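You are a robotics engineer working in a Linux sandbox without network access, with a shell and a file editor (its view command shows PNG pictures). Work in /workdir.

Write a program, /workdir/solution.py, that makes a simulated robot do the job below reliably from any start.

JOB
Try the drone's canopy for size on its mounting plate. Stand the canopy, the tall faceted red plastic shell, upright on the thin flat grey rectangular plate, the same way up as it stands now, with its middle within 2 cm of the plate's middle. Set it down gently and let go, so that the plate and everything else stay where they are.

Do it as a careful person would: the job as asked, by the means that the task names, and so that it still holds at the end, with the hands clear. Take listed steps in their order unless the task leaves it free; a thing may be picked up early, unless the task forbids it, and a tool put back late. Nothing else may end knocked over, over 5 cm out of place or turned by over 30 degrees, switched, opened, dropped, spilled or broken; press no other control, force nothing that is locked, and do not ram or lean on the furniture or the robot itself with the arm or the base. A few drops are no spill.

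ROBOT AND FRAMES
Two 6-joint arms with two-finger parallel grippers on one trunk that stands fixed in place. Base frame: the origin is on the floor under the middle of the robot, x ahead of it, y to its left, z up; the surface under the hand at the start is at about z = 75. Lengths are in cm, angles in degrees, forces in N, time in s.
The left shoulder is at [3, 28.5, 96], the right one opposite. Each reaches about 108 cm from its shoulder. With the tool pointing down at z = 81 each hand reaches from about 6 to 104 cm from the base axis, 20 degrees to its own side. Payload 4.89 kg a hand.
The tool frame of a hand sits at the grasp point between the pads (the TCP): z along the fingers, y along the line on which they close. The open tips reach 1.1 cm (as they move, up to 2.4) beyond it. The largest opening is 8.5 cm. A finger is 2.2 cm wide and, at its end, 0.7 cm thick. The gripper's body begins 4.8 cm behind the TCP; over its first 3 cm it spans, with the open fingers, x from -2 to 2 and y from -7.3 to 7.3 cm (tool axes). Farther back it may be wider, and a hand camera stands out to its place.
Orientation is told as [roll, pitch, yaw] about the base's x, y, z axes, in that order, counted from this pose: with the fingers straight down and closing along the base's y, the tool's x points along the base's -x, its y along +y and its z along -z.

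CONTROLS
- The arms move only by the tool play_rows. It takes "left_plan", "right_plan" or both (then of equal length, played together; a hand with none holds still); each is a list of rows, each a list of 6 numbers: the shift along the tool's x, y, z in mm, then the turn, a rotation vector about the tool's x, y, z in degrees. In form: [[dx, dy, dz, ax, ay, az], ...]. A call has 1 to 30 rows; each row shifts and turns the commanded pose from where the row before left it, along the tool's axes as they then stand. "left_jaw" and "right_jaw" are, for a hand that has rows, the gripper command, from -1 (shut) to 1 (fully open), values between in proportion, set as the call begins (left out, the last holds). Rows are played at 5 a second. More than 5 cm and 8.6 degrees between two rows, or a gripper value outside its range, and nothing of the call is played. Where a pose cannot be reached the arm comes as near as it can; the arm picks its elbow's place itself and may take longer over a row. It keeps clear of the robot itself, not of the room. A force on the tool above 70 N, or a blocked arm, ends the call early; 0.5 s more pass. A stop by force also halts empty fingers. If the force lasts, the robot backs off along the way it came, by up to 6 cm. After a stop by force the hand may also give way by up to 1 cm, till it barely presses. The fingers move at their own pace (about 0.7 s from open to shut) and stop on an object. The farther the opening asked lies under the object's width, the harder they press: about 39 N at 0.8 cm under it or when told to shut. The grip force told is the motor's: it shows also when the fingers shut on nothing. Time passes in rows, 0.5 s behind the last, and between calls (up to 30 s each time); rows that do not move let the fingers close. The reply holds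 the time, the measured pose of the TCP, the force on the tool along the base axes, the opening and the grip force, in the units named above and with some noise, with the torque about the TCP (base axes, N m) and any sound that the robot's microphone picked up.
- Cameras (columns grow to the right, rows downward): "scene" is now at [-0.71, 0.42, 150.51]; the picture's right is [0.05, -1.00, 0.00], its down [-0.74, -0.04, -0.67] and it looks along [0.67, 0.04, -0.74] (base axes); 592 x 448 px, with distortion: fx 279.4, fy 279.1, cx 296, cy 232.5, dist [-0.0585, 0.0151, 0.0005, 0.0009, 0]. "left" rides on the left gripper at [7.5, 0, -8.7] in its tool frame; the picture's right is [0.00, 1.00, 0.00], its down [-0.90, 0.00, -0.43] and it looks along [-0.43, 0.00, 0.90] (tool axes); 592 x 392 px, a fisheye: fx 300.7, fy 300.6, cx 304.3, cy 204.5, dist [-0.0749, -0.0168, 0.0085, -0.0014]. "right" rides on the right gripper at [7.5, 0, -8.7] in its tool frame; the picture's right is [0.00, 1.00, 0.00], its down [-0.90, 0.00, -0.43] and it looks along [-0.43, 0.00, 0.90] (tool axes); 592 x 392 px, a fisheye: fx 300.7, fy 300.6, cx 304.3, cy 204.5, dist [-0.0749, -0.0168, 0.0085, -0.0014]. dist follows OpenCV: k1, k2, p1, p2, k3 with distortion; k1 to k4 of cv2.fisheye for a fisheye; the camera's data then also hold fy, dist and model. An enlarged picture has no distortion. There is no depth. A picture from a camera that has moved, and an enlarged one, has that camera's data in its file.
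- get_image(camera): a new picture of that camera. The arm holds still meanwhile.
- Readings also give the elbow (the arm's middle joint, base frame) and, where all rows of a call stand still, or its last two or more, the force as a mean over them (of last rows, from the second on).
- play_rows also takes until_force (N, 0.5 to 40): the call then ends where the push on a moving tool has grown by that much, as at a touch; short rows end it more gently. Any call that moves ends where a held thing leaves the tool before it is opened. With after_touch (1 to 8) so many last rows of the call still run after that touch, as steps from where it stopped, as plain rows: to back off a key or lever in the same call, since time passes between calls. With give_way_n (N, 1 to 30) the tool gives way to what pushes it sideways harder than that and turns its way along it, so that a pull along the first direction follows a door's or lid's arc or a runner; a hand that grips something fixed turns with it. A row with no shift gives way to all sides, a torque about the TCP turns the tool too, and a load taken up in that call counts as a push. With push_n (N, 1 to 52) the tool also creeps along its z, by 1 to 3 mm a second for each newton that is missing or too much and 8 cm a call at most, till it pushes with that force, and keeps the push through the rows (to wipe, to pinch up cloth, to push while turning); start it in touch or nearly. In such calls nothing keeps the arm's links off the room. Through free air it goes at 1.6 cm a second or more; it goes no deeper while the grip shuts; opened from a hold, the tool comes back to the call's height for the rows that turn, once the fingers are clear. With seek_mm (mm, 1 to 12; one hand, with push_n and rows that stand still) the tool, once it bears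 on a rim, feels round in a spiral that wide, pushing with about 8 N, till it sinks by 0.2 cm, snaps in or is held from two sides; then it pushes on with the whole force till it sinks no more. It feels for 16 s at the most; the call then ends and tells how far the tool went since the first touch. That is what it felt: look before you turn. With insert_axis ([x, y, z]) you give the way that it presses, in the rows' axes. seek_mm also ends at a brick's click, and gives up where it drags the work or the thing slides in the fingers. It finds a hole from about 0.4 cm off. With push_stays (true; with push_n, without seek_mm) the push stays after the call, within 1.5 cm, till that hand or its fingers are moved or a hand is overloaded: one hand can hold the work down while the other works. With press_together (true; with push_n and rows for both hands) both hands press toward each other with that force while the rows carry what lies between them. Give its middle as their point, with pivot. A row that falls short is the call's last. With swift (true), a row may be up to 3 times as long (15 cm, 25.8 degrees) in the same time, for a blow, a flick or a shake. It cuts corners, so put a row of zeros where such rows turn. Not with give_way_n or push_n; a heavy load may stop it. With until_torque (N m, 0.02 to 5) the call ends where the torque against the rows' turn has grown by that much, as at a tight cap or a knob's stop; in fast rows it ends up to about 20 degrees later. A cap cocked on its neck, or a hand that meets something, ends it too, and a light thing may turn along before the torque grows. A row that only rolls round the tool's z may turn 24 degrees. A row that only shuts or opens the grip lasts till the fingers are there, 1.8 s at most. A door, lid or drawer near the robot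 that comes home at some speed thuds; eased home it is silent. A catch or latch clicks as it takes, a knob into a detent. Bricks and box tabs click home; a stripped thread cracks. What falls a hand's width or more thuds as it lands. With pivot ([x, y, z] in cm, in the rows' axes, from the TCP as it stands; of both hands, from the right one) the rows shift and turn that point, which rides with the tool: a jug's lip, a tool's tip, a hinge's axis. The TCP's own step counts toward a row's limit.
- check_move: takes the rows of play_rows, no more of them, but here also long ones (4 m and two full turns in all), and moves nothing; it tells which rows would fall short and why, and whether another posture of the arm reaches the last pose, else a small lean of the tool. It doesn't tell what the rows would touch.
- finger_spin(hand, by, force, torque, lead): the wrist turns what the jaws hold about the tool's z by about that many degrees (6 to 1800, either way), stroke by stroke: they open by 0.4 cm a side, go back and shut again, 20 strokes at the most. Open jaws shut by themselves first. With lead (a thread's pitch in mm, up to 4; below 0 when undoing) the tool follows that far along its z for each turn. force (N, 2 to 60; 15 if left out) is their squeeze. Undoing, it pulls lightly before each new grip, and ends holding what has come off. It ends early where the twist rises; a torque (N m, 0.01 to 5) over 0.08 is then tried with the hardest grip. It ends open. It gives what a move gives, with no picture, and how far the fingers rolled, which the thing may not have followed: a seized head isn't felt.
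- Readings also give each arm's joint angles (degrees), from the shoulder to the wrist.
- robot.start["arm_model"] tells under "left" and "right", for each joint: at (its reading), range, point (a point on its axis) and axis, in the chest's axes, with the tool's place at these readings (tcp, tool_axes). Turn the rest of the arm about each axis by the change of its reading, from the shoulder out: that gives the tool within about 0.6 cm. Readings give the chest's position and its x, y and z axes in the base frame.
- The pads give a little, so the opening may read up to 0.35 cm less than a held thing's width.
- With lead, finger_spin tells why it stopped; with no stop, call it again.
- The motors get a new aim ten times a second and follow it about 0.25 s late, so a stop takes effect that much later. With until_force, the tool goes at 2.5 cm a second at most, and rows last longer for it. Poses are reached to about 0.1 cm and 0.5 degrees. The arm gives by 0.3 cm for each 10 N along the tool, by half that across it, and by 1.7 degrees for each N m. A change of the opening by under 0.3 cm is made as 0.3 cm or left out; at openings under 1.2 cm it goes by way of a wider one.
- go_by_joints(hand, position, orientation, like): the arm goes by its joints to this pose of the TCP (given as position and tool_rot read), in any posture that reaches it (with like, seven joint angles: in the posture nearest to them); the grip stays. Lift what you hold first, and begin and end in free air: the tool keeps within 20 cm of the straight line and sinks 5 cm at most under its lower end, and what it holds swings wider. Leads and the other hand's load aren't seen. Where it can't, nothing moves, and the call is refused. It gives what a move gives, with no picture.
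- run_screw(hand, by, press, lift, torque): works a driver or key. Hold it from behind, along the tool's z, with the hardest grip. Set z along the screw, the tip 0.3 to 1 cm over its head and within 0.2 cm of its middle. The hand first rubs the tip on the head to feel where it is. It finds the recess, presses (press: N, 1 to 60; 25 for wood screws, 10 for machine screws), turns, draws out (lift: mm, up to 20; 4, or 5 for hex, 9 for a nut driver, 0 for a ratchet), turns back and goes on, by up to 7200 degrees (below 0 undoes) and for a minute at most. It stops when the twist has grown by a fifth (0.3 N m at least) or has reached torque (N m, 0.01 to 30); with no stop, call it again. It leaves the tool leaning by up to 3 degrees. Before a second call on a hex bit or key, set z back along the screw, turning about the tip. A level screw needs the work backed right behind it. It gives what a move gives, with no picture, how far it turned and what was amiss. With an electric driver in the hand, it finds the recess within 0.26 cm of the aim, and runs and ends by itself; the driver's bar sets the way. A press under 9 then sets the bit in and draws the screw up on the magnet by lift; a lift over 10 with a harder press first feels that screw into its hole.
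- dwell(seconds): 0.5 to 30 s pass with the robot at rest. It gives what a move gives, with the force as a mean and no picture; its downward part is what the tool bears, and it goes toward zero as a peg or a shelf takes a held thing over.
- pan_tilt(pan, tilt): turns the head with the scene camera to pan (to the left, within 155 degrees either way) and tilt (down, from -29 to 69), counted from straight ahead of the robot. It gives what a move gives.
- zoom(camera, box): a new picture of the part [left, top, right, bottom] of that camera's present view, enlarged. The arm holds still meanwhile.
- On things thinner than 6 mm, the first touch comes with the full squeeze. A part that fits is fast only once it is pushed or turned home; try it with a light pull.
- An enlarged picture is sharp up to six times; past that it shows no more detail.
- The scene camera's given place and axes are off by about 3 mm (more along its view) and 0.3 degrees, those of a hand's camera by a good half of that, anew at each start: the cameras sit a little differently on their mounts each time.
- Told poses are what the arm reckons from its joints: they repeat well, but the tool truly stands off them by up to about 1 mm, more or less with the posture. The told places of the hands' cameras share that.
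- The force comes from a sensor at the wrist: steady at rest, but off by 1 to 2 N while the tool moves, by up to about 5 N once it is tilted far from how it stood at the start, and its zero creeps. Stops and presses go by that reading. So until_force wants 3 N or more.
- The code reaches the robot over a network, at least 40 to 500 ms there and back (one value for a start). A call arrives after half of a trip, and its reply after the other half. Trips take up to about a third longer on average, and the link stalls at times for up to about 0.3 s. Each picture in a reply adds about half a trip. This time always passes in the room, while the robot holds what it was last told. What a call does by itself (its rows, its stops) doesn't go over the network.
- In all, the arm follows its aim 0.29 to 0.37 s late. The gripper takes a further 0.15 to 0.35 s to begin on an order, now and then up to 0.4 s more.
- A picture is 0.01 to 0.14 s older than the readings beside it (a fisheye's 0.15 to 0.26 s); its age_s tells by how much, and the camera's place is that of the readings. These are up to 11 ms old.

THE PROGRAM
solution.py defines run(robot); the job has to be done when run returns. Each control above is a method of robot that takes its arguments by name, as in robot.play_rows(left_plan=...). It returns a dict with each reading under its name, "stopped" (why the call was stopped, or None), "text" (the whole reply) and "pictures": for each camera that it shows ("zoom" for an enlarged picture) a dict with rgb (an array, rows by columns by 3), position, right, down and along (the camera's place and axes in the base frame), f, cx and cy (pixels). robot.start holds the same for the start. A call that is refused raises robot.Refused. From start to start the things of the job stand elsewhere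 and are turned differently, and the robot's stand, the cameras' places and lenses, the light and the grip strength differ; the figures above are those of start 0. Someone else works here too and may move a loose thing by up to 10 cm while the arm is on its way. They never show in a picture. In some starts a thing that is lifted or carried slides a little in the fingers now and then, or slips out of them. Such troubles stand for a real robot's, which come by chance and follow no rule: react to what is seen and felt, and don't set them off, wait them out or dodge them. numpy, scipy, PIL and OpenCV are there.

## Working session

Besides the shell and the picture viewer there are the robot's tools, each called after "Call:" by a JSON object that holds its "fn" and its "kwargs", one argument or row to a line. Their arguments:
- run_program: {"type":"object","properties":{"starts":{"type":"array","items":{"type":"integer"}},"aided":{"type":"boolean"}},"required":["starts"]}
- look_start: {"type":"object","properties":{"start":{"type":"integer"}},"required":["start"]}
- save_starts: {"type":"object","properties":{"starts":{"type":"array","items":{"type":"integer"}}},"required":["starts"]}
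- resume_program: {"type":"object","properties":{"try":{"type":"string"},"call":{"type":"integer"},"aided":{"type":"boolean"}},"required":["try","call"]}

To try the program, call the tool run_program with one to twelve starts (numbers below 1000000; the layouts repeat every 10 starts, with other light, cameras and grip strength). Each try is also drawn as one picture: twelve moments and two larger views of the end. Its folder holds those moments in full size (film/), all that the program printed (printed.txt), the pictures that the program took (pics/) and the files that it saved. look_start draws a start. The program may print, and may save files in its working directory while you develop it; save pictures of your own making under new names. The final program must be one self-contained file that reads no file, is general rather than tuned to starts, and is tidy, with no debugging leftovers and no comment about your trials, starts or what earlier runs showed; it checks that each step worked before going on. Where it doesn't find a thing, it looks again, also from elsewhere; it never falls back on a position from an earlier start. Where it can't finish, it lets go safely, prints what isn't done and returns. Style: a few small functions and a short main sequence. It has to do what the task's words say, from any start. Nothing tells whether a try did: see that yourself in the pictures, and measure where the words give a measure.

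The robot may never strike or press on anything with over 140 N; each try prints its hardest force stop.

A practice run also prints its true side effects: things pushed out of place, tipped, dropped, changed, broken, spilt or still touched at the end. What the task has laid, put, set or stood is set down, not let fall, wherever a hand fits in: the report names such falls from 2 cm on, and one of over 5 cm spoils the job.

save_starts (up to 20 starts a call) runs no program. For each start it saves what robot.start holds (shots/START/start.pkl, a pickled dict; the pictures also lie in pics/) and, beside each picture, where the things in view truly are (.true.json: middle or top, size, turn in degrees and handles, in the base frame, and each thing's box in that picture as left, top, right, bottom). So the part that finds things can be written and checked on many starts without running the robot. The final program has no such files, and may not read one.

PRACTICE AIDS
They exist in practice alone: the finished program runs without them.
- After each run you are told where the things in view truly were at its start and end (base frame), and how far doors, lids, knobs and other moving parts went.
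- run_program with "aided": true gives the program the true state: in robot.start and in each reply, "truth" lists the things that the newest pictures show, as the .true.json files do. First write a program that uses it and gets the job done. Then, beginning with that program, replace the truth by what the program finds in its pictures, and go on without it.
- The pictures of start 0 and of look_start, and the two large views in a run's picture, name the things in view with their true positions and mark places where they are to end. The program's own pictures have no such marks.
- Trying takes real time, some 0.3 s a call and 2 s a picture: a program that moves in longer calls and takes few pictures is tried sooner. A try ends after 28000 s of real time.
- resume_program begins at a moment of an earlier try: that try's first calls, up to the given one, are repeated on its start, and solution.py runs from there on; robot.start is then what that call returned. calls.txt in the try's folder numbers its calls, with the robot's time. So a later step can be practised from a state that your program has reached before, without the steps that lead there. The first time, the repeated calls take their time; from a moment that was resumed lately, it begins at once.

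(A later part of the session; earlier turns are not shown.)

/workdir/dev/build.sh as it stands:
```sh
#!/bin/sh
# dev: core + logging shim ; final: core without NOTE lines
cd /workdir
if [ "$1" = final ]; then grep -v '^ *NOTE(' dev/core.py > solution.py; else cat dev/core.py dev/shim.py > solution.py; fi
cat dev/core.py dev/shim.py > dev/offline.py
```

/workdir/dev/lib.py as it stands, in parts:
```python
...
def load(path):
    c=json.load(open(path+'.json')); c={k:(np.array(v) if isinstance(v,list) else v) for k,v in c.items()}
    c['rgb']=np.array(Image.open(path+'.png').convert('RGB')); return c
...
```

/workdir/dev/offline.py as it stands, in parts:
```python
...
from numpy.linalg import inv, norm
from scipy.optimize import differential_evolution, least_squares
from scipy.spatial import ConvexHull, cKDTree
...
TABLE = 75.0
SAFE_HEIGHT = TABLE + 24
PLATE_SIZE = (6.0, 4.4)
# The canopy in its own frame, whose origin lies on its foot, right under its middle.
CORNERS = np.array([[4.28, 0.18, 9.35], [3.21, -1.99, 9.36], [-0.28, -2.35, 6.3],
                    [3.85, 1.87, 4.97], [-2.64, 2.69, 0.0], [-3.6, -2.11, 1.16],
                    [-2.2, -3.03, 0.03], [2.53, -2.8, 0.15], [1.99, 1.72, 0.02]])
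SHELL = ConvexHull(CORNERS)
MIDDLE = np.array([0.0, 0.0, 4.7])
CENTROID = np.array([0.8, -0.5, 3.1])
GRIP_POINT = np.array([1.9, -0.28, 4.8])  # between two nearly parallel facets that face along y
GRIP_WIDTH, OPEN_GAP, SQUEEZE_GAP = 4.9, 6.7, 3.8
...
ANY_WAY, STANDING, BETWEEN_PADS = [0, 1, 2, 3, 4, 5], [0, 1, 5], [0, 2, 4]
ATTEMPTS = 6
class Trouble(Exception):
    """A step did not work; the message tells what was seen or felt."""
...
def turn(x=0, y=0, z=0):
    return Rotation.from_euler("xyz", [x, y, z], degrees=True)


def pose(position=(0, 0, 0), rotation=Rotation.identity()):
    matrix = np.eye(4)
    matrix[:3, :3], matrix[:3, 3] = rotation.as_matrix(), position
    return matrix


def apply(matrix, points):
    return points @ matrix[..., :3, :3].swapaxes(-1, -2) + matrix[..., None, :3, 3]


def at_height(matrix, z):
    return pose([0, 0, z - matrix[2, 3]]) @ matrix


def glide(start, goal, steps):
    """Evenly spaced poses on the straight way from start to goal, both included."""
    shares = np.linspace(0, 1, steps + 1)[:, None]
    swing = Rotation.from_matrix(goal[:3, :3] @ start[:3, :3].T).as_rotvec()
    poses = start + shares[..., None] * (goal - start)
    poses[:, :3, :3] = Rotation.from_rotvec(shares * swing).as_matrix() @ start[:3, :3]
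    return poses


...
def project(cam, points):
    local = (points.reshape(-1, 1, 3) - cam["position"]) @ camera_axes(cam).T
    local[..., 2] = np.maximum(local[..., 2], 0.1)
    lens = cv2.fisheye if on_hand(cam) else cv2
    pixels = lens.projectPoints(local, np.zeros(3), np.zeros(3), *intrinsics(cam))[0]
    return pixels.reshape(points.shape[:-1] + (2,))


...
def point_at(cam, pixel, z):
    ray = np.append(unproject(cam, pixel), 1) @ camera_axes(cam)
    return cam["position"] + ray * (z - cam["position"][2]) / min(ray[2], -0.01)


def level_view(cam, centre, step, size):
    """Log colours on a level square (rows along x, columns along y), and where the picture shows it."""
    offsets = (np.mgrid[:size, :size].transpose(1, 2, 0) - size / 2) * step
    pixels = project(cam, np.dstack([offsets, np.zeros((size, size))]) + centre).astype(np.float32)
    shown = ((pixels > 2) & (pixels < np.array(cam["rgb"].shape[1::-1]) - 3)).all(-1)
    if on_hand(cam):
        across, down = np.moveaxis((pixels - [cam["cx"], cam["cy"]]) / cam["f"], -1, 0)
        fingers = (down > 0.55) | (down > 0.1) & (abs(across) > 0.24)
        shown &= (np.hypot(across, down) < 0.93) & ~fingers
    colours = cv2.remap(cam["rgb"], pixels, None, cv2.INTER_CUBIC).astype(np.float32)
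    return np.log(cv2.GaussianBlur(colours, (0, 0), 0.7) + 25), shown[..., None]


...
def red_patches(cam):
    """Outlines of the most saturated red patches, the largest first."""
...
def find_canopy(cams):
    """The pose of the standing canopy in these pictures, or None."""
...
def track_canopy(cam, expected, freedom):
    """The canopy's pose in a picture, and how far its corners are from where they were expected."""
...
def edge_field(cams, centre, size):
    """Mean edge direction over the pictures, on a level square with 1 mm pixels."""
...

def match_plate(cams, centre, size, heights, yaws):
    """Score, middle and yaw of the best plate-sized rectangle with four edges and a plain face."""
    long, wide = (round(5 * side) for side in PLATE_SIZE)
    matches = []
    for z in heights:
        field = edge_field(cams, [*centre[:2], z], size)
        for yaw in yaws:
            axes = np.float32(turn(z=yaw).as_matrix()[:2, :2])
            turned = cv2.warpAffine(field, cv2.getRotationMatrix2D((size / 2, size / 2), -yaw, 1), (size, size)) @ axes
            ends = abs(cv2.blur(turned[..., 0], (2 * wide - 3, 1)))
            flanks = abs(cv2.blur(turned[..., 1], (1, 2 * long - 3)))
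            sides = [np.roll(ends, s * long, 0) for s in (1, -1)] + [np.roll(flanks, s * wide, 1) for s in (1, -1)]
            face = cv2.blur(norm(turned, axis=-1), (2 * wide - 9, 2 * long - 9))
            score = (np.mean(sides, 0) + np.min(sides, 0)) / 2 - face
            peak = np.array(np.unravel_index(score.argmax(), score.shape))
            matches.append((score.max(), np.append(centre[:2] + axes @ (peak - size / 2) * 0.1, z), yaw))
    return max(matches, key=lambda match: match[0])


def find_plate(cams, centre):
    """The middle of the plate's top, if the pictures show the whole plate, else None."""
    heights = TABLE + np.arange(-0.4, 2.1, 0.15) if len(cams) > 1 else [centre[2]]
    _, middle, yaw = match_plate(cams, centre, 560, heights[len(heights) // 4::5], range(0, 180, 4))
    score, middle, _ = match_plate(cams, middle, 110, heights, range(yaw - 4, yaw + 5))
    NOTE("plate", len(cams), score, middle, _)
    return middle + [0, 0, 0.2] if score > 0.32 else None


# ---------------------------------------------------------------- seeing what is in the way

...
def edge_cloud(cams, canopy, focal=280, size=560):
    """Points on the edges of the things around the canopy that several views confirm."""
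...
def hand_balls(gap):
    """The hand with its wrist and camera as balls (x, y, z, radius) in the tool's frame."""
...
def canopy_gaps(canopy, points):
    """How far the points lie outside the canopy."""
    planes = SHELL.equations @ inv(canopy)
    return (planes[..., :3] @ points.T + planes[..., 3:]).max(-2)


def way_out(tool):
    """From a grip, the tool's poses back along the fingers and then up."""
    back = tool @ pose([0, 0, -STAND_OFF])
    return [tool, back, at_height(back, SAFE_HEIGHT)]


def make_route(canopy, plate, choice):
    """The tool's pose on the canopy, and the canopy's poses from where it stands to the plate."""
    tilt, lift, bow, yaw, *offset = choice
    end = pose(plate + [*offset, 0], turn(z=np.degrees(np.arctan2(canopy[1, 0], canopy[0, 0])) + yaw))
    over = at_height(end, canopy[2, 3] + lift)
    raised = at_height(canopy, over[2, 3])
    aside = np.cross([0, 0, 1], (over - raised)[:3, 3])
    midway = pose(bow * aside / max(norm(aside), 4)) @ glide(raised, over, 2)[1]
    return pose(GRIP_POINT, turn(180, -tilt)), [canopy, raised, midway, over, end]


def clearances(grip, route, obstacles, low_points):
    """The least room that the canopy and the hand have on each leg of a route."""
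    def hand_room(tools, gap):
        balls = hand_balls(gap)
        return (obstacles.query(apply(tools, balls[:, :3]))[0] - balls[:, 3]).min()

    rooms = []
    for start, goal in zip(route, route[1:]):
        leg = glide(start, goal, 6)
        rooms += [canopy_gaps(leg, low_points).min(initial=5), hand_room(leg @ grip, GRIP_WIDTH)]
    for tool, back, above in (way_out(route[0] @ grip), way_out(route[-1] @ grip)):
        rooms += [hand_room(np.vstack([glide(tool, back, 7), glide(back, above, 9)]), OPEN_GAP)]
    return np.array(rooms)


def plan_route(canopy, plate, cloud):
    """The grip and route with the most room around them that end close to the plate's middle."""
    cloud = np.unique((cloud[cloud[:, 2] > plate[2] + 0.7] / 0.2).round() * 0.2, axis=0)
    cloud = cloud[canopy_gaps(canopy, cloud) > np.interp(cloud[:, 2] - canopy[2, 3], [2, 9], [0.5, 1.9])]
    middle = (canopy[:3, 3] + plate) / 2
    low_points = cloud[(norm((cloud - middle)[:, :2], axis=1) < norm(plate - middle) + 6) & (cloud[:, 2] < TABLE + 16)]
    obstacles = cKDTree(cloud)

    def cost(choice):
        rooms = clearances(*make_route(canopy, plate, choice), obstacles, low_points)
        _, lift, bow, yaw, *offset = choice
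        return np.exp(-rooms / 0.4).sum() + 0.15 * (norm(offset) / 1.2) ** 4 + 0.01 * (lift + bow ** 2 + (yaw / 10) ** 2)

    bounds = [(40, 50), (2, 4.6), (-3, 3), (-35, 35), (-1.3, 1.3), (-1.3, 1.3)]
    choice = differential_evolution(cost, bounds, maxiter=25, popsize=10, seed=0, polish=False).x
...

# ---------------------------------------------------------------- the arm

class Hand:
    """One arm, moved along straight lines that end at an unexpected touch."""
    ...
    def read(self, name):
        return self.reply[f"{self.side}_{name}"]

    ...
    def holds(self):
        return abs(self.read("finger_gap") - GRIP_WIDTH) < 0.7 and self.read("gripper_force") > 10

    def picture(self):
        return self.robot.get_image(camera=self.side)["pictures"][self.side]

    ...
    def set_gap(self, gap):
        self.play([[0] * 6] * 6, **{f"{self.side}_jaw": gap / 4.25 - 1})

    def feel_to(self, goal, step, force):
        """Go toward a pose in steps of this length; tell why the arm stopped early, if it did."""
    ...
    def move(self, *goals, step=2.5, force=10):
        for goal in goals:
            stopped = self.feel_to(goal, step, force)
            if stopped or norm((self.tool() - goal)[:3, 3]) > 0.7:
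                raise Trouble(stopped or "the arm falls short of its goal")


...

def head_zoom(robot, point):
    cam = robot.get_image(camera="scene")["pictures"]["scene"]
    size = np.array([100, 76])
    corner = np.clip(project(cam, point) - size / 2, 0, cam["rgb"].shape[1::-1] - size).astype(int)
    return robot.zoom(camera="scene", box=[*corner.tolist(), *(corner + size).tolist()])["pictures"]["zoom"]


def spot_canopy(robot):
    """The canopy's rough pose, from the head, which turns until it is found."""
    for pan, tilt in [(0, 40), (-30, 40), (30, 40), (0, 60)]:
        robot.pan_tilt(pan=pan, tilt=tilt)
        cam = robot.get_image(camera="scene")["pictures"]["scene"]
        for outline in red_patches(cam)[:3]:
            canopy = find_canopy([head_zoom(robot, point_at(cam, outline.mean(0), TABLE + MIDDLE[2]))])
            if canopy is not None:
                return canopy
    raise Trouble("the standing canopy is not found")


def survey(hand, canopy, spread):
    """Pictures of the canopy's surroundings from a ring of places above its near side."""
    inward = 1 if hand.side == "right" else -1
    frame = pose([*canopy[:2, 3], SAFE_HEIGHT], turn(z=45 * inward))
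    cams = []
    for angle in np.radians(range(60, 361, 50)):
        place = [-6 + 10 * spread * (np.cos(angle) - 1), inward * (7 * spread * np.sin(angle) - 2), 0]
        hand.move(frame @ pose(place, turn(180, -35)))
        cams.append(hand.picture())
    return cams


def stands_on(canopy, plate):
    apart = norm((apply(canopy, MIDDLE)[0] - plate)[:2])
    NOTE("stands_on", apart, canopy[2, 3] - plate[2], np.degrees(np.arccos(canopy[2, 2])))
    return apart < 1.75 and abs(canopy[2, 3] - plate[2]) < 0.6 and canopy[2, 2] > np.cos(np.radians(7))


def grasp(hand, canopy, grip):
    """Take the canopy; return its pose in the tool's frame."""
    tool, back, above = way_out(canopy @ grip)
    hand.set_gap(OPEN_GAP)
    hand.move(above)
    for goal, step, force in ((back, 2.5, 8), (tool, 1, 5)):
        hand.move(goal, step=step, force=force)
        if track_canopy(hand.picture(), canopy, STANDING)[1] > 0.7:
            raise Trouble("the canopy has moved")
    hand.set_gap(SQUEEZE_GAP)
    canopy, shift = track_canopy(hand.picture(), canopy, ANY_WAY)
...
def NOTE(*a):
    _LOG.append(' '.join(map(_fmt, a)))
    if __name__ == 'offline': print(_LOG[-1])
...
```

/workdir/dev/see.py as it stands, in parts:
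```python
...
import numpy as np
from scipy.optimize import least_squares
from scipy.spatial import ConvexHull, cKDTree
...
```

View /workdir/pics/t.png

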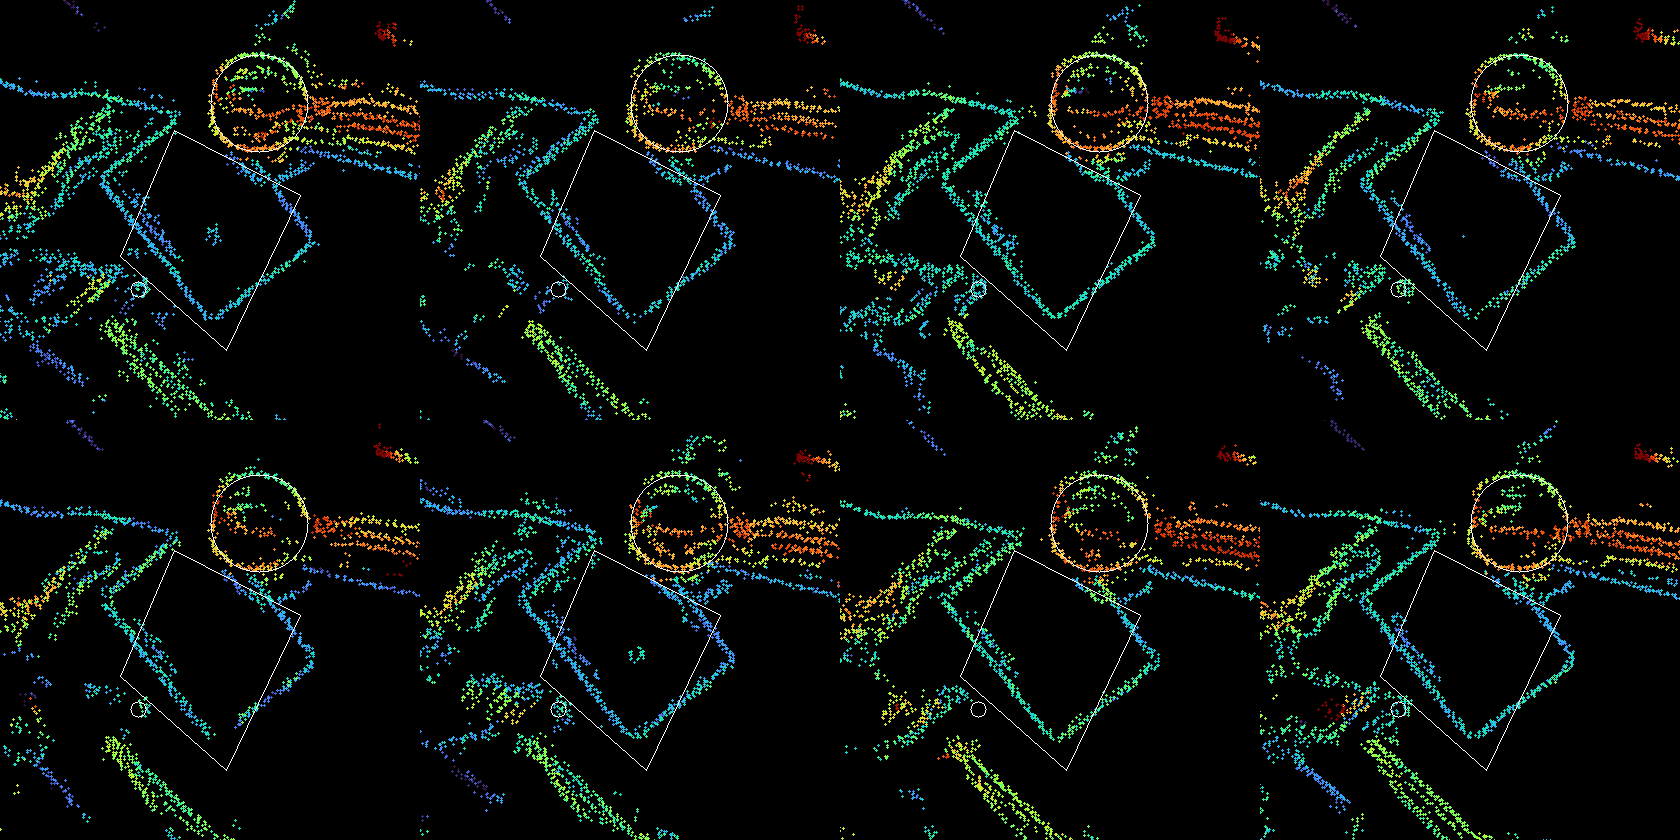

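```bash
cd /workdir/dev; python3 - <<'EOF'
s=open('core.py').read()
old=s[s.index('def make_route'):s.index('# ---------------------------------------------------------------- the arm')]
new='''def make_route(canopy, plate, choice):
    """The tool's pose on the canopy, and the canopy's poses from where it stands to the plate."""
    tilt, lift, bow, yaw, *offset = choice
    end = pose(plate[:3, 3] + [*offset, 0], turn(z=np.degrees(np.arctan2(canopy[1, 0], canopy[0, 0])) + yaw))
    over = at_height(pose([*offset, 0]) @ end, canopy[2, 3] + lift)
    raised = at_height(canopy, over[2, 3])
    aside = np.cross([0, 0, 1], (over - raised)[:3, 3])
    midway = pose(bow * aside / max(norm(aside), 4)) @ glide(raised, over, 2)[1]
    return pose(GRIP_POINT, turn(180, -tilt)), [canopy, raised, midway, over, end]


def clearances(grip, route, obstacles, low_points):
    """The least room that the hand, and then the canopy, has on each leg of a route."""
    def hand_room(tools, gap):
        balls = hand_balls(gap)
        return (obstacles.query(apply(tools, balls[:, :3]))[0] - balls[:, 3]).min()

    legs = [glide(start, goal, 6) for start, goal in zip(route, route[1:])]
    rooms = [hand_room(leg @ grip, GRIP_WIDTH) for leg in legs]
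    for tool, back, above in (way_out(route[0] @ grip), way_out(route[-1] @ grip)):
        rooms.append(hand_room(np.vstack([glide(tool, back, 7), glide(back, above, 9)]), OPEN_GAP))
    return np.array(rooms + [np.sort(canopy_gaps(leg, low_points).min(0))[:4].mean() for leg in legs])


def plan_route(canopy, plate, cloud):
    """A grip and a route with room around them, which end with the foot on the plate as far as it can be."""
    cloud = cloud[canopy_gaps(canopy, cloud) > np.interp(cloud[:, 2] - canopy[2, 3], [2, 9], [0.5, 1.9])]
    cloud = cloud[cloud[:, 2] > plate[2, 3] + 0.7]
    low_points = cloud[np.argsort(canopy_gaps(glide(canopy, plate, 8), cloud).min(0))[:1200]]
    obstacles = cKDTree(cloud)
    wanted = np.array([1.2] * 7 + [1.6, 1.6, WANT])

    def cost(choice):
        grip, route = make_route(canopy, plate, choice)
        lack = np.maximum(1 - clearances(grip, route, obstacles, low_points) / wanted, 0)
        overhang = np.maximum(abs(apply(inv(plate) @ route[-1], FOOT)[:, :2]) - PLATE_SIZE / 2, 0)
        too_far = max(norm(choice[-2:]) - 1.3, 0)
        return (lack ** 2).sum() + 0.1 * (overhang ** 2).sum() + 20 * too_far ** 2 + 0.01 * (choice[1] + choice[2] ** 2)

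    bounds = [(40, 50), (2, 4.6), (-3, 3), (-35, 35), (-1.4, 1.4), (-1.4, 1.4)]
    choice = differential_evolution(cost, bounds, maxiter=40, popsize=8, tol=0, seed=0, polish=False).x
    grip, route = make_route(canopy, plate, choice)
    NOTE("plan", choice, clearances(grip, route, obstacles, low_points), len(cloud), cost(choice))
    if clearances(grip, route, obstacles, low_points).min() < -0.3:
        raise Trouble("no clear way to the plate is seen")
    return grip, route


'''
s=s.replace(old,new).replace("PLATE_SIZE = (6.0, 4.4)","PLATE_SIZE = np.array([6.0, 4.4])\nWANT = 0.25").replace("SHELL = ConvexHull(CORNERS)","SHELL = ConvexHull(CORNERS)\nFOOT = CORNERS[CORNERS[:, 2] < 0.5]")
s=s.replace('''    """The middle of the plate's top, if the pictures show the whole plate, else None."""''','''    """The pose of the plate's top, if the pictures show the whole plate, else None."""''')
s=s.replace("score, middle, _ = match_plate(cams, middle, 110, heights, range(yaw - 4, yaw + 5))","score, middle, yaw = match_plate(cams, middle, 110, heights, range(yaw - 4, yaw + 5))").replace('score, middle, _)','score, middle, yaw)')
s=s.replace("return middle + [0, 0, 0.2] if score > 0.32 else None","return pose(middle + [0, 0, 0.2], turn(z=yaw)) if score > 0.32 else None")
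open('core.py','w').write(s)
EOF
./build.sh; cat > t19.py <<'EOF'
from offline import *
import offline,sys,time
OFF={0:(0,0),3:(0,0),6:(0,0),9:(0,0),1:(5,5),4:(5,5),7:(5,5),2:(0,5),5:(0,5),8:(0,5)}
ring=np.array([3.55,-1.65]); heads=np.array([[-2.65,2.4],[-2.1,3.35],[-2.05,4.15]])
def dist(poly,q): return -cv2.pointPolygonTest(np.float32(poly),tuple(map(float,q)),True)
def true_room(xy,yaw):
    F=apply(pose([*xy,0],turn(z=yaw)),CORNERS[[4,6,7,8]])[:,:2]; return dist(F,ring)-1.62,min(dist(F,h) for h in heads)-.28
if __name__=='__main__':
  for s in map(int,sys.argv[1:]):
    d=np.load(f'/tmp/sc{s}.npz'); c=d['c']; t=time.time(); g,r=plan_route(c,pose(d['p']+[0,0,.2],turn(z=36)),d['cl'])
    end=r[-1]@inv(c)@pose([96.2+OFF[s][0],-8.45+OFF[s][1],75],turn(z=45)); end=r[-1]
    xy=(r[-1]-c)[:2,3]+np.array([96.2,-8.42])-[87.9,-10.2]; yaw=np.degrees(np.arctan2(end[1,0],end[0,0]))
    print('   true offset',xy.round(2),round(yaw),'ring %.2f screw %.2f'%true_room(xy,yaw),round(time.time()-t))
EOF
(python3 t19.py 1 2 3 4 > /tmp/a 2>&1 & python3 t19.py 5 6 7 8 > /tmp/b 2>&1; wait); cat /tmp/a /tmp/b
```

```text
plan [46.42  4.34  2.38  7.6  -0.78  0.63] [0.94 0.94 2.42 1.41 0.25 1.1  0.86 1.47 1.33 0.24] 15817 1.12
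   true offset [-0.85  0.65] 53 ring 0.39 screw 0.13 39
plan [40.03  3.19 -1.01 11.11 -0.57  0.88] [0.84 1.12 1.16 1.63 0.19 1.42 0.87 1.05 0.85 0.24] 7498 1.45
   true offset [-0.64  0.91] 56 ring 0.37 screw 0.10 26
plan [43.81  3.9   1.45  4.21 -1.02  0.48] [0.94 0.95 2.61 1.24 0.3  1.06 0.84 1.39 1.27 0.24] 17068 1.08
   true offset [-1.09  0.51] 49 ring 0.44 screw 0.08 39
plan [44.89  4.05  2.31 12.6  -0.77  0.5 ] [0.95 0.95 2.84 1.39 0.25 1.08 0.81 1.43 1.4  0.25] 11386 1.15
   true offset [-0.84  0.53] 58 ring 0.35 screw 0.23 29
plan [43.36  3.92  0.87  0.72 -1.26  0.22] [0.92 0.92 2.56 1.15 0.25 0.99 0.83 1.3  1.3  0.24] 9298 1.22
   true offset [-1.32  0.25] 46 ring 0.38 screw 0.15 28
plan [40.05  3.87  0.82  1.22 -1.28  0.26] [ 0.55  0.78  2.03  1.15 -0.01  0.92  1.16  1.28  1.23  0.23] 11093 1.90
   true offset [-1.35  0.29] 46 ring 0.43 screw 0.11 31
plan [40.67  3.97  1.9  12.6  -0.94  0.43] [0.83 0.83 3.35 1.19 0.21 0.85 0.75 1.33 1.26 0.24] 9698 1.48
   true offset [-0.93  0.51] 58 ring 0.43 screw 0.18 37
plan [45.63  4.03  1.86 34.97 -1.27 -0.  ] [1.02 1.02 3.02 1.05 0.38 1.5  0.78 1.34 1.44 0.24] 14394 1.28
   true offset [-1.34  0.02] 80 ring 0.52 screw -0.15 36
```

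```bash
cd /workdir/dev; cat > t22.py <<'EOF'
from offline import *
from t19 import OFF,true_room
from itertools import product
import sys,time
def landing(plate,cloud,yaw0,zmin,want,k,wlow):
    L=apply(inv(plate),cloud); L=L[norm(L[:,:2],axis=1)<7.5]
    high=L[(L[:,2]>zmin)&(L[:,2]<10)]; low=L[(L[:,2]>-.35)&(L[:,2]<=zmin)&((abs(L[:,:2])-PLATE_SIZE/2).max(1)>.45)]
    low=low[cKDTree(high[:,:2]).query(low[:,:2])[0]>1.5]; low[:,2]=0.6
    xy=[q for q in product(np.arange(-1.4,1.41,.1),repeat=2) if norm(q)<1.41]; best=(9e9,)
    for yaw in yaw0+np.arange(-30,31,5):
        E=np.array([pose([*q,0],turn(z=yaw)) for q in xy[:1]]*len(xy)); E[:,:2,3]=xy
        room=np.sort(canopy_gaps(E,high),1)[:,:k].mean(1)
        over=(np.maximum(abs(apply(E,FOOT)[...,:2])-PLATE_SIZE/2,0)**2).sum((1,2))
        lr=np.sort(canopy_gaps(E,low),1)[:,:k].mean(1)
        c=100*np.maximum(want-room,0)**2+over+wlow*np.maximum(1.5-lr,0)**2; i=c.argmin(); best=min(best,(c[i],xy[i],yaw))
    return plate@pose([*best[1],0],turn(z=best[2]))
for a in [(.7,.15,4,0),(1.0,.2,6,0),(1.0,.2,6,1),(1.0,.2,6,4),(1.0,.3,12,4)]:
  print(a)
  for s in range(1,9):
    d=np.load(f'/tmp/sc{s}.npz'); c=d['c']; cl=d['cl']; cl=cl[canopy_gaps(c,cl)>.5]; end=landing(pose(d['p']+[0,0,.2],turn(z=36)),cl,9,*a)
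    xy=(end-c)[:2,3]+np.array([96.2,-8.42])-[87.9,-10.2]; yaw=np.degrees(np.arctan2(end[1,0],end[0,0]))
    print('  ',xy.round(1),round(yaw),'%.2f %.2f'%true_room(xy,yaw),end='\n' if s%4==0 else '')
EOF
python3 t22.py
```

```text
(0.7, 0.15, 4, 0)
   [-0.8  0.6] 50 0.27 0.18   [-0.7  0.7] 55 0.29 0.22   [-0.7  0.8] 50 0.34 0.09   [-0.8  0.6] 50 0.27 0.18
   [-0.7  0.7] 50 0.25 0.19   [-0.8  0.7] 50 0.37 0.08   [-0.6  0.8] 50 0.22 0.19   [-0.7  0.7] 55 0.29 0.22
(1.0, 0.2, 6, 0)
   [-0.8  0.6] 50 0.30 0.18   [-0.8  0.6] 50 0.27 0.18   [-0.8  0.7] 50 0.37 0.08   [-0.8  0.6] 50 0.27 0.18
   [-0.8  0.6] 50 0.27 0.18   [-0.8  0.7] 50 0.37 0.08   [-0.7  0.7] 50 0.25 0.19   [-0.8  0.6] 50 0.30 0.18
(1.0, 0.2, 6, 1)
   [-0.9  0.4] 50 0.27 0.27   [-0.8  0.5] 55 0.27 0.29   [-0.8  0.6] 55 0.36 0.20   [-0.7  0.6] 55 0.23 0.31
   [-0.7  0.6] 55 0.23 0.31   [-1.   0.5] 50 0.36 0.17   [-0.9  0.4] 50 0.24 0.28   [-0.8  0.6] 50 0.30 0.18
(1.0, 0.2, 6, 4)
   [-1.3 -0.5] 60 0.30 0.57   [-1.   0.1] 55 0.23 0.44   [-1.2 -0.1] 55 0.34 0.41   [-1.1 -0.1] 55 0.21 0.52
   [-1.   0.1] 55 0.23 0.44   [-1.4 -0.3] 55 0.36 0.47   [-1.   0.2] 50 0.23 0.36   [-1.   0.3] 50 0.29 0.27
(1.0, 0.3, 12, 4)
   [-1.4 -0.3] 55 0.36 0.47   [-1.1 -0. ] 55 0.31 0.42   [-1.1  0.1] 55 0.36 0.33   [-1.1  0. ] 55 0.27 0.43
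   [-1.1  0. ] 55 0.27 0.43   [-1.4 -0.3] 55 0.36 0.47   [-1.   0.3] 50 0.29 0.27   [-0.9  0.5] 50 0.33 0.18
```

```bash
cd /workdir/dev
python3 - <<'EOF'
s=open('core.py').read()
a=s.index('def match_plate'); b=s.index('# ---------------------------------------------------------------- seeing what is in the way')
s=s[:a]+'''def whole_plate(ends, flanks, face):
    return (np.mean(ends + flanks, 0) + np.min(ends + flanks, 0)) / 2 - face


def plate_corner(ends, flanks, face):
    return np.minimum(np.max(ends, 0), np.max(flanks, 0))


def match_plate(cams, centre, size, heights, yaws, rate=whole_plate):
    """Score, middle and yaw of the plate-sized rectangle whose edges and plain face rate best."""
    long, wide = (PLATE_SIZE * 5).round().astype(int)
    matches = []
    for z in heights:
        field = edge_field(cams, [*centre[:2], z], size)
        for yaw in yaws:
            axes = np.float32(turn(z=yaw).as_matrix()[:2, :2])
            turned = cv2.warpAffine(field, cv2.getRotationMatrix2D((size / 2, size / 2), -yaw, 1), (size, size)) @ axes
            ends = abs(cv2.blur(turned[..., 0], (2 * wide - 3, 1)))
            flanks = abs(cv2.blur(turned[..., 1], (1, 2 * long - 3)))
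            face = cv2.blur(norm(turned, axis=-1), (2 * wide - 9, 2 * long - 9))
            score = rate([np.roll(ends, s, 0) for s in (long, -long)], [np.roll(flanks, s, 1) for s in (wide, -wide)], face)
            score = score[long + 4:-long - 4, long + 4:-long - 4]
            peak = np.unravel_index(score.argmax(), score.shape) - np.array(score.shape) / 2
            matches.append((score.max(), np.append(centre[:2] + axes @ peak * 0.1, z), yaw))
    return max(matches, key=lambda match: match[0])


def find_plate(cams, centre):
    """The pose of the plate's top, if the pictures show the whole plate, else None."""
    _, middle, yaw = match_plate(cams, centre, 560, [TABLE + 0.3, TABLE + 1.0], range(0, 180, 4))
    score, middle, yaw = match_plate(cams, middle, 110, TABLE + np.arange(-0.4, 2.1, 0.15), range(yaw - 4, yaw + 5))
    NOTE("plate", score, middle, yaw)
    return pose(middle + [0, 0, 0.2], turn(z=yaw)) if score > 0.3 else None


def glimpse_plate(robot, plate):
    """Where the head sees the plate's middle, even with the hand over it; None if it is not near this pose."""
    middle, yaw = plate[:3, 3], heading(plate)
    cam = zoom_on(robot, "scene", middle)
    score, seen, _ = match_plate([cam], middle, 108, middle[2:], yaw + np.arange(-2, 4), plate_corner)
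    NOTE("glimpse", score, seen)
    return seen if score > 0.5 else None


'''+s[b:]
a=s.index('def make_route'); b=s.index('# ---------------------------------------------------------------- the arm')
s=s[:a]+'''def least(gaps):
    """The smallest gap along the last axis, with little weight on single stray points."""
    return np.sort(gaps)[..., :6].mean(-1) if gaps.shape[-1] else np.inf


def plan_landing(canopy, plate, cloud):
    """The canopy's pose on the plate: clear of what stands near and of whatever may lie flat beside it."""
    points = apply(inv(plate), cloud[norm(cloud - plate[:3, 3], axis=1) < 8])
    standing = points[points[:, 2] > 1]
    flat = points[(points[:, 2] <= 1) & ((abs(points[:, :2]) - PLATE_SIZE / 2).max(1) > 0.45)]
    flat = flat[cKDTree(standing[:, :2]).query(flat[:, :2])[0] > 1.5] * [1, 1, 0] + [0, 0, 1]
    steps = np.arange(-1.4, 1.41, 0.1)
    shifts = [pose([x, y, 0]) for x in steps for y in steps if np.hypot(x, y) < 1.35]
    spins = [pose(rotation=turn(z=heading(canopy) - heading(plate) + yaw)) for yaw in range(-30, 31, 5)]

    def cost(landing):
        overhang = np.maximum(abs(apply(landing, FOOT)[:, :2]) - PLATE_SIZE / 2, 0)
        return ((overhang ** 2).sum() + 150 * max(0.2 - least(canopy_gaps(landing, standing)), 0) ** 2
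                + 6 * max(1.5 - least(canopy_gaps(landing, flat)), 0) ** 2)

    return plate @ min((shift @ spin for shift in shifts for spin in spins), key=cost)


def make_route(canopy, landing, plate, lift, bow):
    """The canopy's poses: up, across in a bow, and down on a slant from the landing's roomy side."""
    raised = at_height(canopy, canopy[2, 3] + lift)
    over = at_height(pose(0.7 * (landing - plate)[:3, 3]) @ landing, raised[2, 3])
    aside = np.cross([0, 0, 1], (over - raised)[:3, 3])
    midway = pose(bow * aside / max(norm(aside), 4)) @ glide(raised, over, 2)[1]
    return [canopy, raised, midway, over, at_height(landing, landing[2, 3] + 0.6)]


def clearances(grip, route, obstacles):
    """The least room of the hand on each part of its way, and of the canopy on its way across."""
    def hand_room(tools, gap):
        balls = hand_balls(gap)
        return (obstacles.query(apply(tools, balls[:, :3]))[0] - balls[:, 3]).min()

    legs = [glide(start, goal, 6) for start, goal in zip(route, route[1:])]
    rooms = [hand_room(leg @ grip, GRIP_WIDTH) for leg in legs]
    for tool, back, above in (way_out(route[0] @ grip), way_out(route[-1] @ grip)):
        rooms.append(hand_room(np.vstack([glide(tool, back, 7), glide(back, above, 9)]), OPEN_GAP))
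    return rooms, least(canopy_gaps(np.vstack(legs[1:3]), obstacles.data).min(0))


def plan_route(canopy, plate, cloud):
    """The tool's pose on the canopy and the canopy's way to the plate that leave the most room."""
    cloud = cloud[canopy_gaps(canopy, cloud) > np.interp(cloud[:, 2] - canopy[2, 3], [2, 9], [0.5, 1.9])]
    landing = plan_landing(canopy, plate, cloud)
    obstacles = cKDTree(cloud[cloud[:, 2] > plate[2, 3] + 1])

    def cost(plan):
        hand_rooms, canopy_room = clearances(*plan, obstacles)
        return (np.maximum(1.2 - np.array(hand_rooms), 0) ** 2).sum() + max(2.2 - canopy_room, 0) ** 2

    plans = [(pose(GRIP_POINT, turn(180, -tilt)), make_route(canopy, landing, plate, lift, bow))
             for tilt in (43, 40, 46, 49) for lift in (2.2, 3, 3.8, 4.2, 4.6) for bow in (0, 1, -1, 2, -2, 3, -3)]
    grip, route = min(plans, key=cost)
    NOTE("plan", grip, "lift", route[1][2, 3] - canopy[2, 3], "mid", route[2][:2, 3], "off", (landing - plate)[:2, 3], heading(landing), np.hstack(clearances(grip, route, obstacles)))
    if np.hstack(clearances(grip, route, obstacles)).min() < -0.4:
        raise Trouble("no clear way to the plate is seen")
    return grip, route


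'''+s[b:]
s=s.replace("from scipy.optimize import differential_evolution, least_squares","from scipy.optimize import least_squares").replace("WANT = 0.25\n","")
s=s.replace('''def glide(start''','''def heading(matrix):
    return np.degrees(np.arctan2(matrix[1, 0], matrix[0, 0]))


def glide(start''')
s=s.replace('''def level_view(''','''def picture(robot, camera):
    return robot.get_image(camera=camera)["pictures"][camera]


def zoom_on(robot, camera, point):
    cam, size = picture(robot, camera), np.array([100, 76])
    corner = np.clip(project(cam, point) - size / 2, 0, cam["rgb"].shape[1::-1] - size).astype(int)
    return robot.zoom(camera=camera, box=[*corner.tolist(), *(corner + size).tolist()])["pictures"]["zoom"]


def level_view(''')
s=s.replace('''        return self.robot.get_image(camera=self.side)["pictures"][self.side]''','''        return picture(self.robot, self.side)''')
a=s.index('def head_zoom')
s=s[:a]+'''def spot_canopy(robot):
    """The canopy's rough pose from the head, or else from a hand's camera; None if none shows it."""
    for pan, camera in [(0, "scene"), (-30, "scene"), (30, "scene"), (0, "right"), (0, "left")]:
        robot.pan_tilt(pan=pan, tilt=40)
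        cam = picture(robot, camera)
        for outline in red_patches(cam)[:3]:
            canopy = find_canopy([zoom_on(robot, camera, point_at(cam, outline.mean(0), TABLE + MIDDLE[2]))])
            if canopy is not None:
                return canopy
    return None


def survey(hand, canopy, spread):
    """Pictures of the canopy's surroundings from a ring of places above its near side."""
    inward = 1 if hand.side == "right" else -1
    frame = pose([*canopy[:2, 3], SAFE_HEIGHT], turn(z=45 * inward))
    cams = []
    for angle in np.radians(range(60, 361, 50)):
        place = [-6 + 10 * spread * (np.cos(angle) - 1), inward * (7 * spread * np.sin(angle) - 2), 0]
        hand.move(frame @ pose(place, turn(180, -35)))
        cams.append(hand.picture())
    return cams


def stands_on(canopy, plate):
    middle = apply(inv(plate) @ canopy, MIDDLE)[0] - MIDDLE
    NOTE("stands_on", middle, norm(middle[:2]), np.degrees(np.arccos(canopy[2, 2])))
    return norm(middle[:2]) < 1.75 and abs(middle[2]) < 0.6 and canopy[2, 2] > np.cos(np.radians(7))


def grasp(hand, canopy, grip):
    """Take the canopy; return its pose in the tool's frame."""
    tool, back, above = way_out(canopy @ grip)
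    hand.move(above)
    for goal, step, force in ((back, 2.5, 8), (tool, 1, 5)):
        hand.move(goal, step=step, force=force)
        if track_canopy(hand.picture(), canopy, STANDING)[1] > 0.7:
            raise Trouble("the canopy has moved")
    hand.set_gap(SQUEEZE_GAP)
    canopy, shift = track_canopy(hand.picture(), canopy, ANY_WAY)
    if not hand.holds() or shift > 1.5:
        raise Trouble("the canopy does not sit in the fingers as planned")
    return inv(hand.tool()) @ canopy


def check_hold(hand, held):
    """The canopy's present pose in the tool's frame, if it has slid only a little."""
    canopy, slide = track_canopy(hand.picture(), hand.tool() @ held, BETWEEN_PADS)
    if not hand.holds() or slide > 1.8:
        raise Trouble("the canopy has slipped")
    return inv(hand.tool()) @ canopy


def check_plate(robot, plate, seen_before):
    seen = glimpse_plate(robot, plate)
    if seen_before is not None and (seen is None or norm(seen - seen_before) > 0.5):
        raise Trouble("the plate is not seen where it was")


def touch_down(hand):
    hand.feel_to(at_height(hand.tool(), TABLE + GRIP_POINT[2] - 1.5), step=0.15, force=3)


def move_canopy(hand, canopy, plate, cams):
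    """Carry the canopy onto the plate and let go; at any trouble on the way, carry it back."""
    plate_seen = glimpse_plate(hand.robot, plate)
    grip, (_, raised, midway, over, low) = plan_route(canopy, plate, edge_cloud(cams, canopy))
    held, way_back = grasp(hand, canopy, grip), []
    try:
        for stops in ([raised], [midway, over]):
            for stop in stops:
                hand.move(stop @ inv(held), step=1, force=6)
                way_back.insert(0, stop)
            held = check_hold(hand, held)
            check_plate(hand.robot, plate, plate_seen)
        if not hand.feel_to(low @ inv(held), step=0.2, force=3):
            touch_down(hand)
        held = check_hold(hand, held)
        NOTE("landed", (hand.tool() @ held)[2, 3] - plate[2, 3])
        if not stands_on(hand.tool() @ held, plate):
            raise Trouble("the canopy has not come to rest on the plate")
    except Trouble:
        if hand.holds():
            hand.move(*[stop @ inv(held) for stop in way_back], step=1)
        raise
    hand.set_gap(OPEN_GAP)


def withdraw(hand):
    """Set down whatever is still held, let go and rise clear of everything."""
    if hand.holds():
        touch_down(hand)
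    hand.set_gap(OPEN_GAP)
    if hand.tool()[2, 3] < TABLE + 14:
        hand.feel_to(way_out(hand.tool())[1], step=1, force=10)
    hand.feel_to(at_height(hand.tool(), max(SAFE_HEIGHT, hand.tool()[2, 3])), step=2.5, force=10)


def run(robot):
    canopy = spot_canopy(robot)
    hand = Hand(robot, "right" if canopy[1, 0] > 0 else "left")
    withdraw(hand)
    plate = None
    for attempt in range(ATTEMPTS):
        try:
            cams = survey(hand, canopy, 1)
            seen = find_canopy(cams)
            if seen is None:
                seen = spot_canopy(robot)
                canopy = canopy if seen is None else seen
                raise Trouble("the canopy is not seen clearly")
            canopy = seen
            seen = find_plate(cams, canopy[:3, 3])
            if seen is not None:
                plate = seen
            elif plate is None or norm((plate - canopy)[:3, 3]) > 6.5:
                raise Trouble("the plate is not found")
            if stands_on(canopy, plate):
                print("Done: the canopy stands on the plate.")
                return
            move_canopy(hand, canopy, plate, cams)
            canopy = plate
        except Trouble as trouble:
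            print(f"Trying again: {trouble}.")
        withdraw(hand)
    print("Not done: the canopy does not stand on the plate.")
'''
open('core.py','w').write(s)
EOF
./build.sh; cat > t23.py <<'EOF'
import glob,lib,offline
from offline import *
for d in [f'../runs/007_start{s}' for s in range(1,7)]+['../runs/010_start0','../runs/010_start7']:
    s=int(d[-1]); p=np.load(f'/tmp/sc{s or 3}.npz')['p']+[0,0,.2]; print(d[-10:],end=' ')
    for f in sorted(glob.glob(d+'/pics/*zoom.png')):
        c=lib.load(f[:-4]); sc,m,y=match_plate([c],p,108,p[2:],36+np.arange(-2,4),plate_corner); print(f'{sc:.2f}',(m-p)[:2].round(1),end=' ')
    print('| away:',np.round([match_plate([c],p+[*o,0],108,p[2:],36+np.arange(-2,4),plate_corner)[0] for o in ((-9,-9),(-4,-10),(-9,0),(0,9),(6,0))],2))
EOF
python3 t23.py; (python3 t19.py 1 2 3 4 > /tmp/a 2>&1 & python3 t19.py 5 6 7 8 > /tmp/b 2>&1; wait); cat /tmp/a /tmp/b | cut -c38-
```

```text
007_start1 0.98 [-0.2  0.2] 0.97 [0.1 0.3] 0.98 [0.2 0.3] 0.97 [0.  0.3] | away: [0.35 0.42 0.54 0.61 0.72]
007_start2 0.98 [-1.4 -0. ] 0.95 [-1.1 -0. ] 0.97 [-1.1 -0.1] 0.96 [-1.1 -0. ] | away: [0.42 0.53 0.73 0.52 0.54]
007_start3 0.97 [-0.2 -0.4] 0.94 [-0.1 -0.4] 0.98 [ 0.1 -0.4] 0.97 [-0.1 -0.4] | away: [0.39 0.39 0.74 0.43 0.63]
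007_start4 0.98 [-0.2 -0.8] 0.96 [-0.  -0.8] 0.98 [ 0.1 -0.8] 0.97 [-0.  -0.8] | away: [0.43 0.36 0.73 0.49 0.65]
007_start5 0.98 [-1.  -0.2] 0.96 [-0.5 -0. ] 0.98 [-0.7 -0.3] 0.96 [-0.7 -0.2] | away: [0.45 0.52 0.79 0.49 0.54]
007_start6 0.98 [-1.7 -0.1] 0.96 [-1.4 -0.1] 0.98 [-1.4 -0. ] 0.97 [-1.4 -0.1] | away: [0.39 0.48 0.68 0.47 0.6 ]
010_start0 0.98 [-1.5 -0.9] 0.97 [-1.2 -0.9] 0.96 [-1.3 -0.9] 0.96 [-1.2 -0.8] | away: [0.32 0.44 0.57 0.47 0.58]
010_start7 0.97 [-1.1  0.8] 0.97 [-0.9  0.8] 0.92 [-1.1  0.6] 0.95 [-1.1  0.8] | away: [0.27 0.63 0.54 0.59 0.56]
 0.] lift 4.20 mid [96.48 -5.88] off [-1.17 -0.6 ] 65.08 [0.95 0.99 2.89 1.89 0.26 1.6  1.37]
0.30 screw 0.54 9
 0.] lift 4.60 mid [91.16 -5.44] off [-1.1  -0.18] 54.74 [0.71 0.96 3.43 2.04 0.01 1.95 1.48]
0.24 screw 0.51 2
 0.] lift 4.20 mid [ 91.17 -10.51] off [-1.26 -0.3 ] 54.85 [0.9  0.96 2.98 1.85 0.24 1.72 1.5 ]
0.32 screw 0.48 19
 0.] lift 4.20 mid [96.24 -5.53] off [-1.07 -0.4 ] 60.18 [0.92 0.96 3.02 1.69 0.22 1.53 1.5 ]
0.21 screw 0.61 3
 0.] lift 4.20 mid [90.8  -5.46] off [-1.21 -0.38] 55.27 [0.86 0.96 3.87 1.68 0.17 1.54 1.5 ]
0.24 screw 0.58 4
 0.] lift 4.20 mid [ 91.17 -10.5 ] off [-1.23 -0.52] 65.02 [ 0.55  0.55  3.61  1.76 -0.01  1.45  1.48]
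0.38 screw 0.45 4
 0.] lift 4.20 mid [96.18 -6.34] off [-1.2   0.12] 45.72 [0.77 0.91 2.72 1.51 0.13 1.39 1.52]
0.24 screw 0.27 3
 0.] lift 4.20 mid [91.57 -6.27] off [-1.14  0.04] 50.27 [0.94 0.94 2.52 1.35 0.37 1.04 1.4 ]
0.29 screw 0.36 20
```

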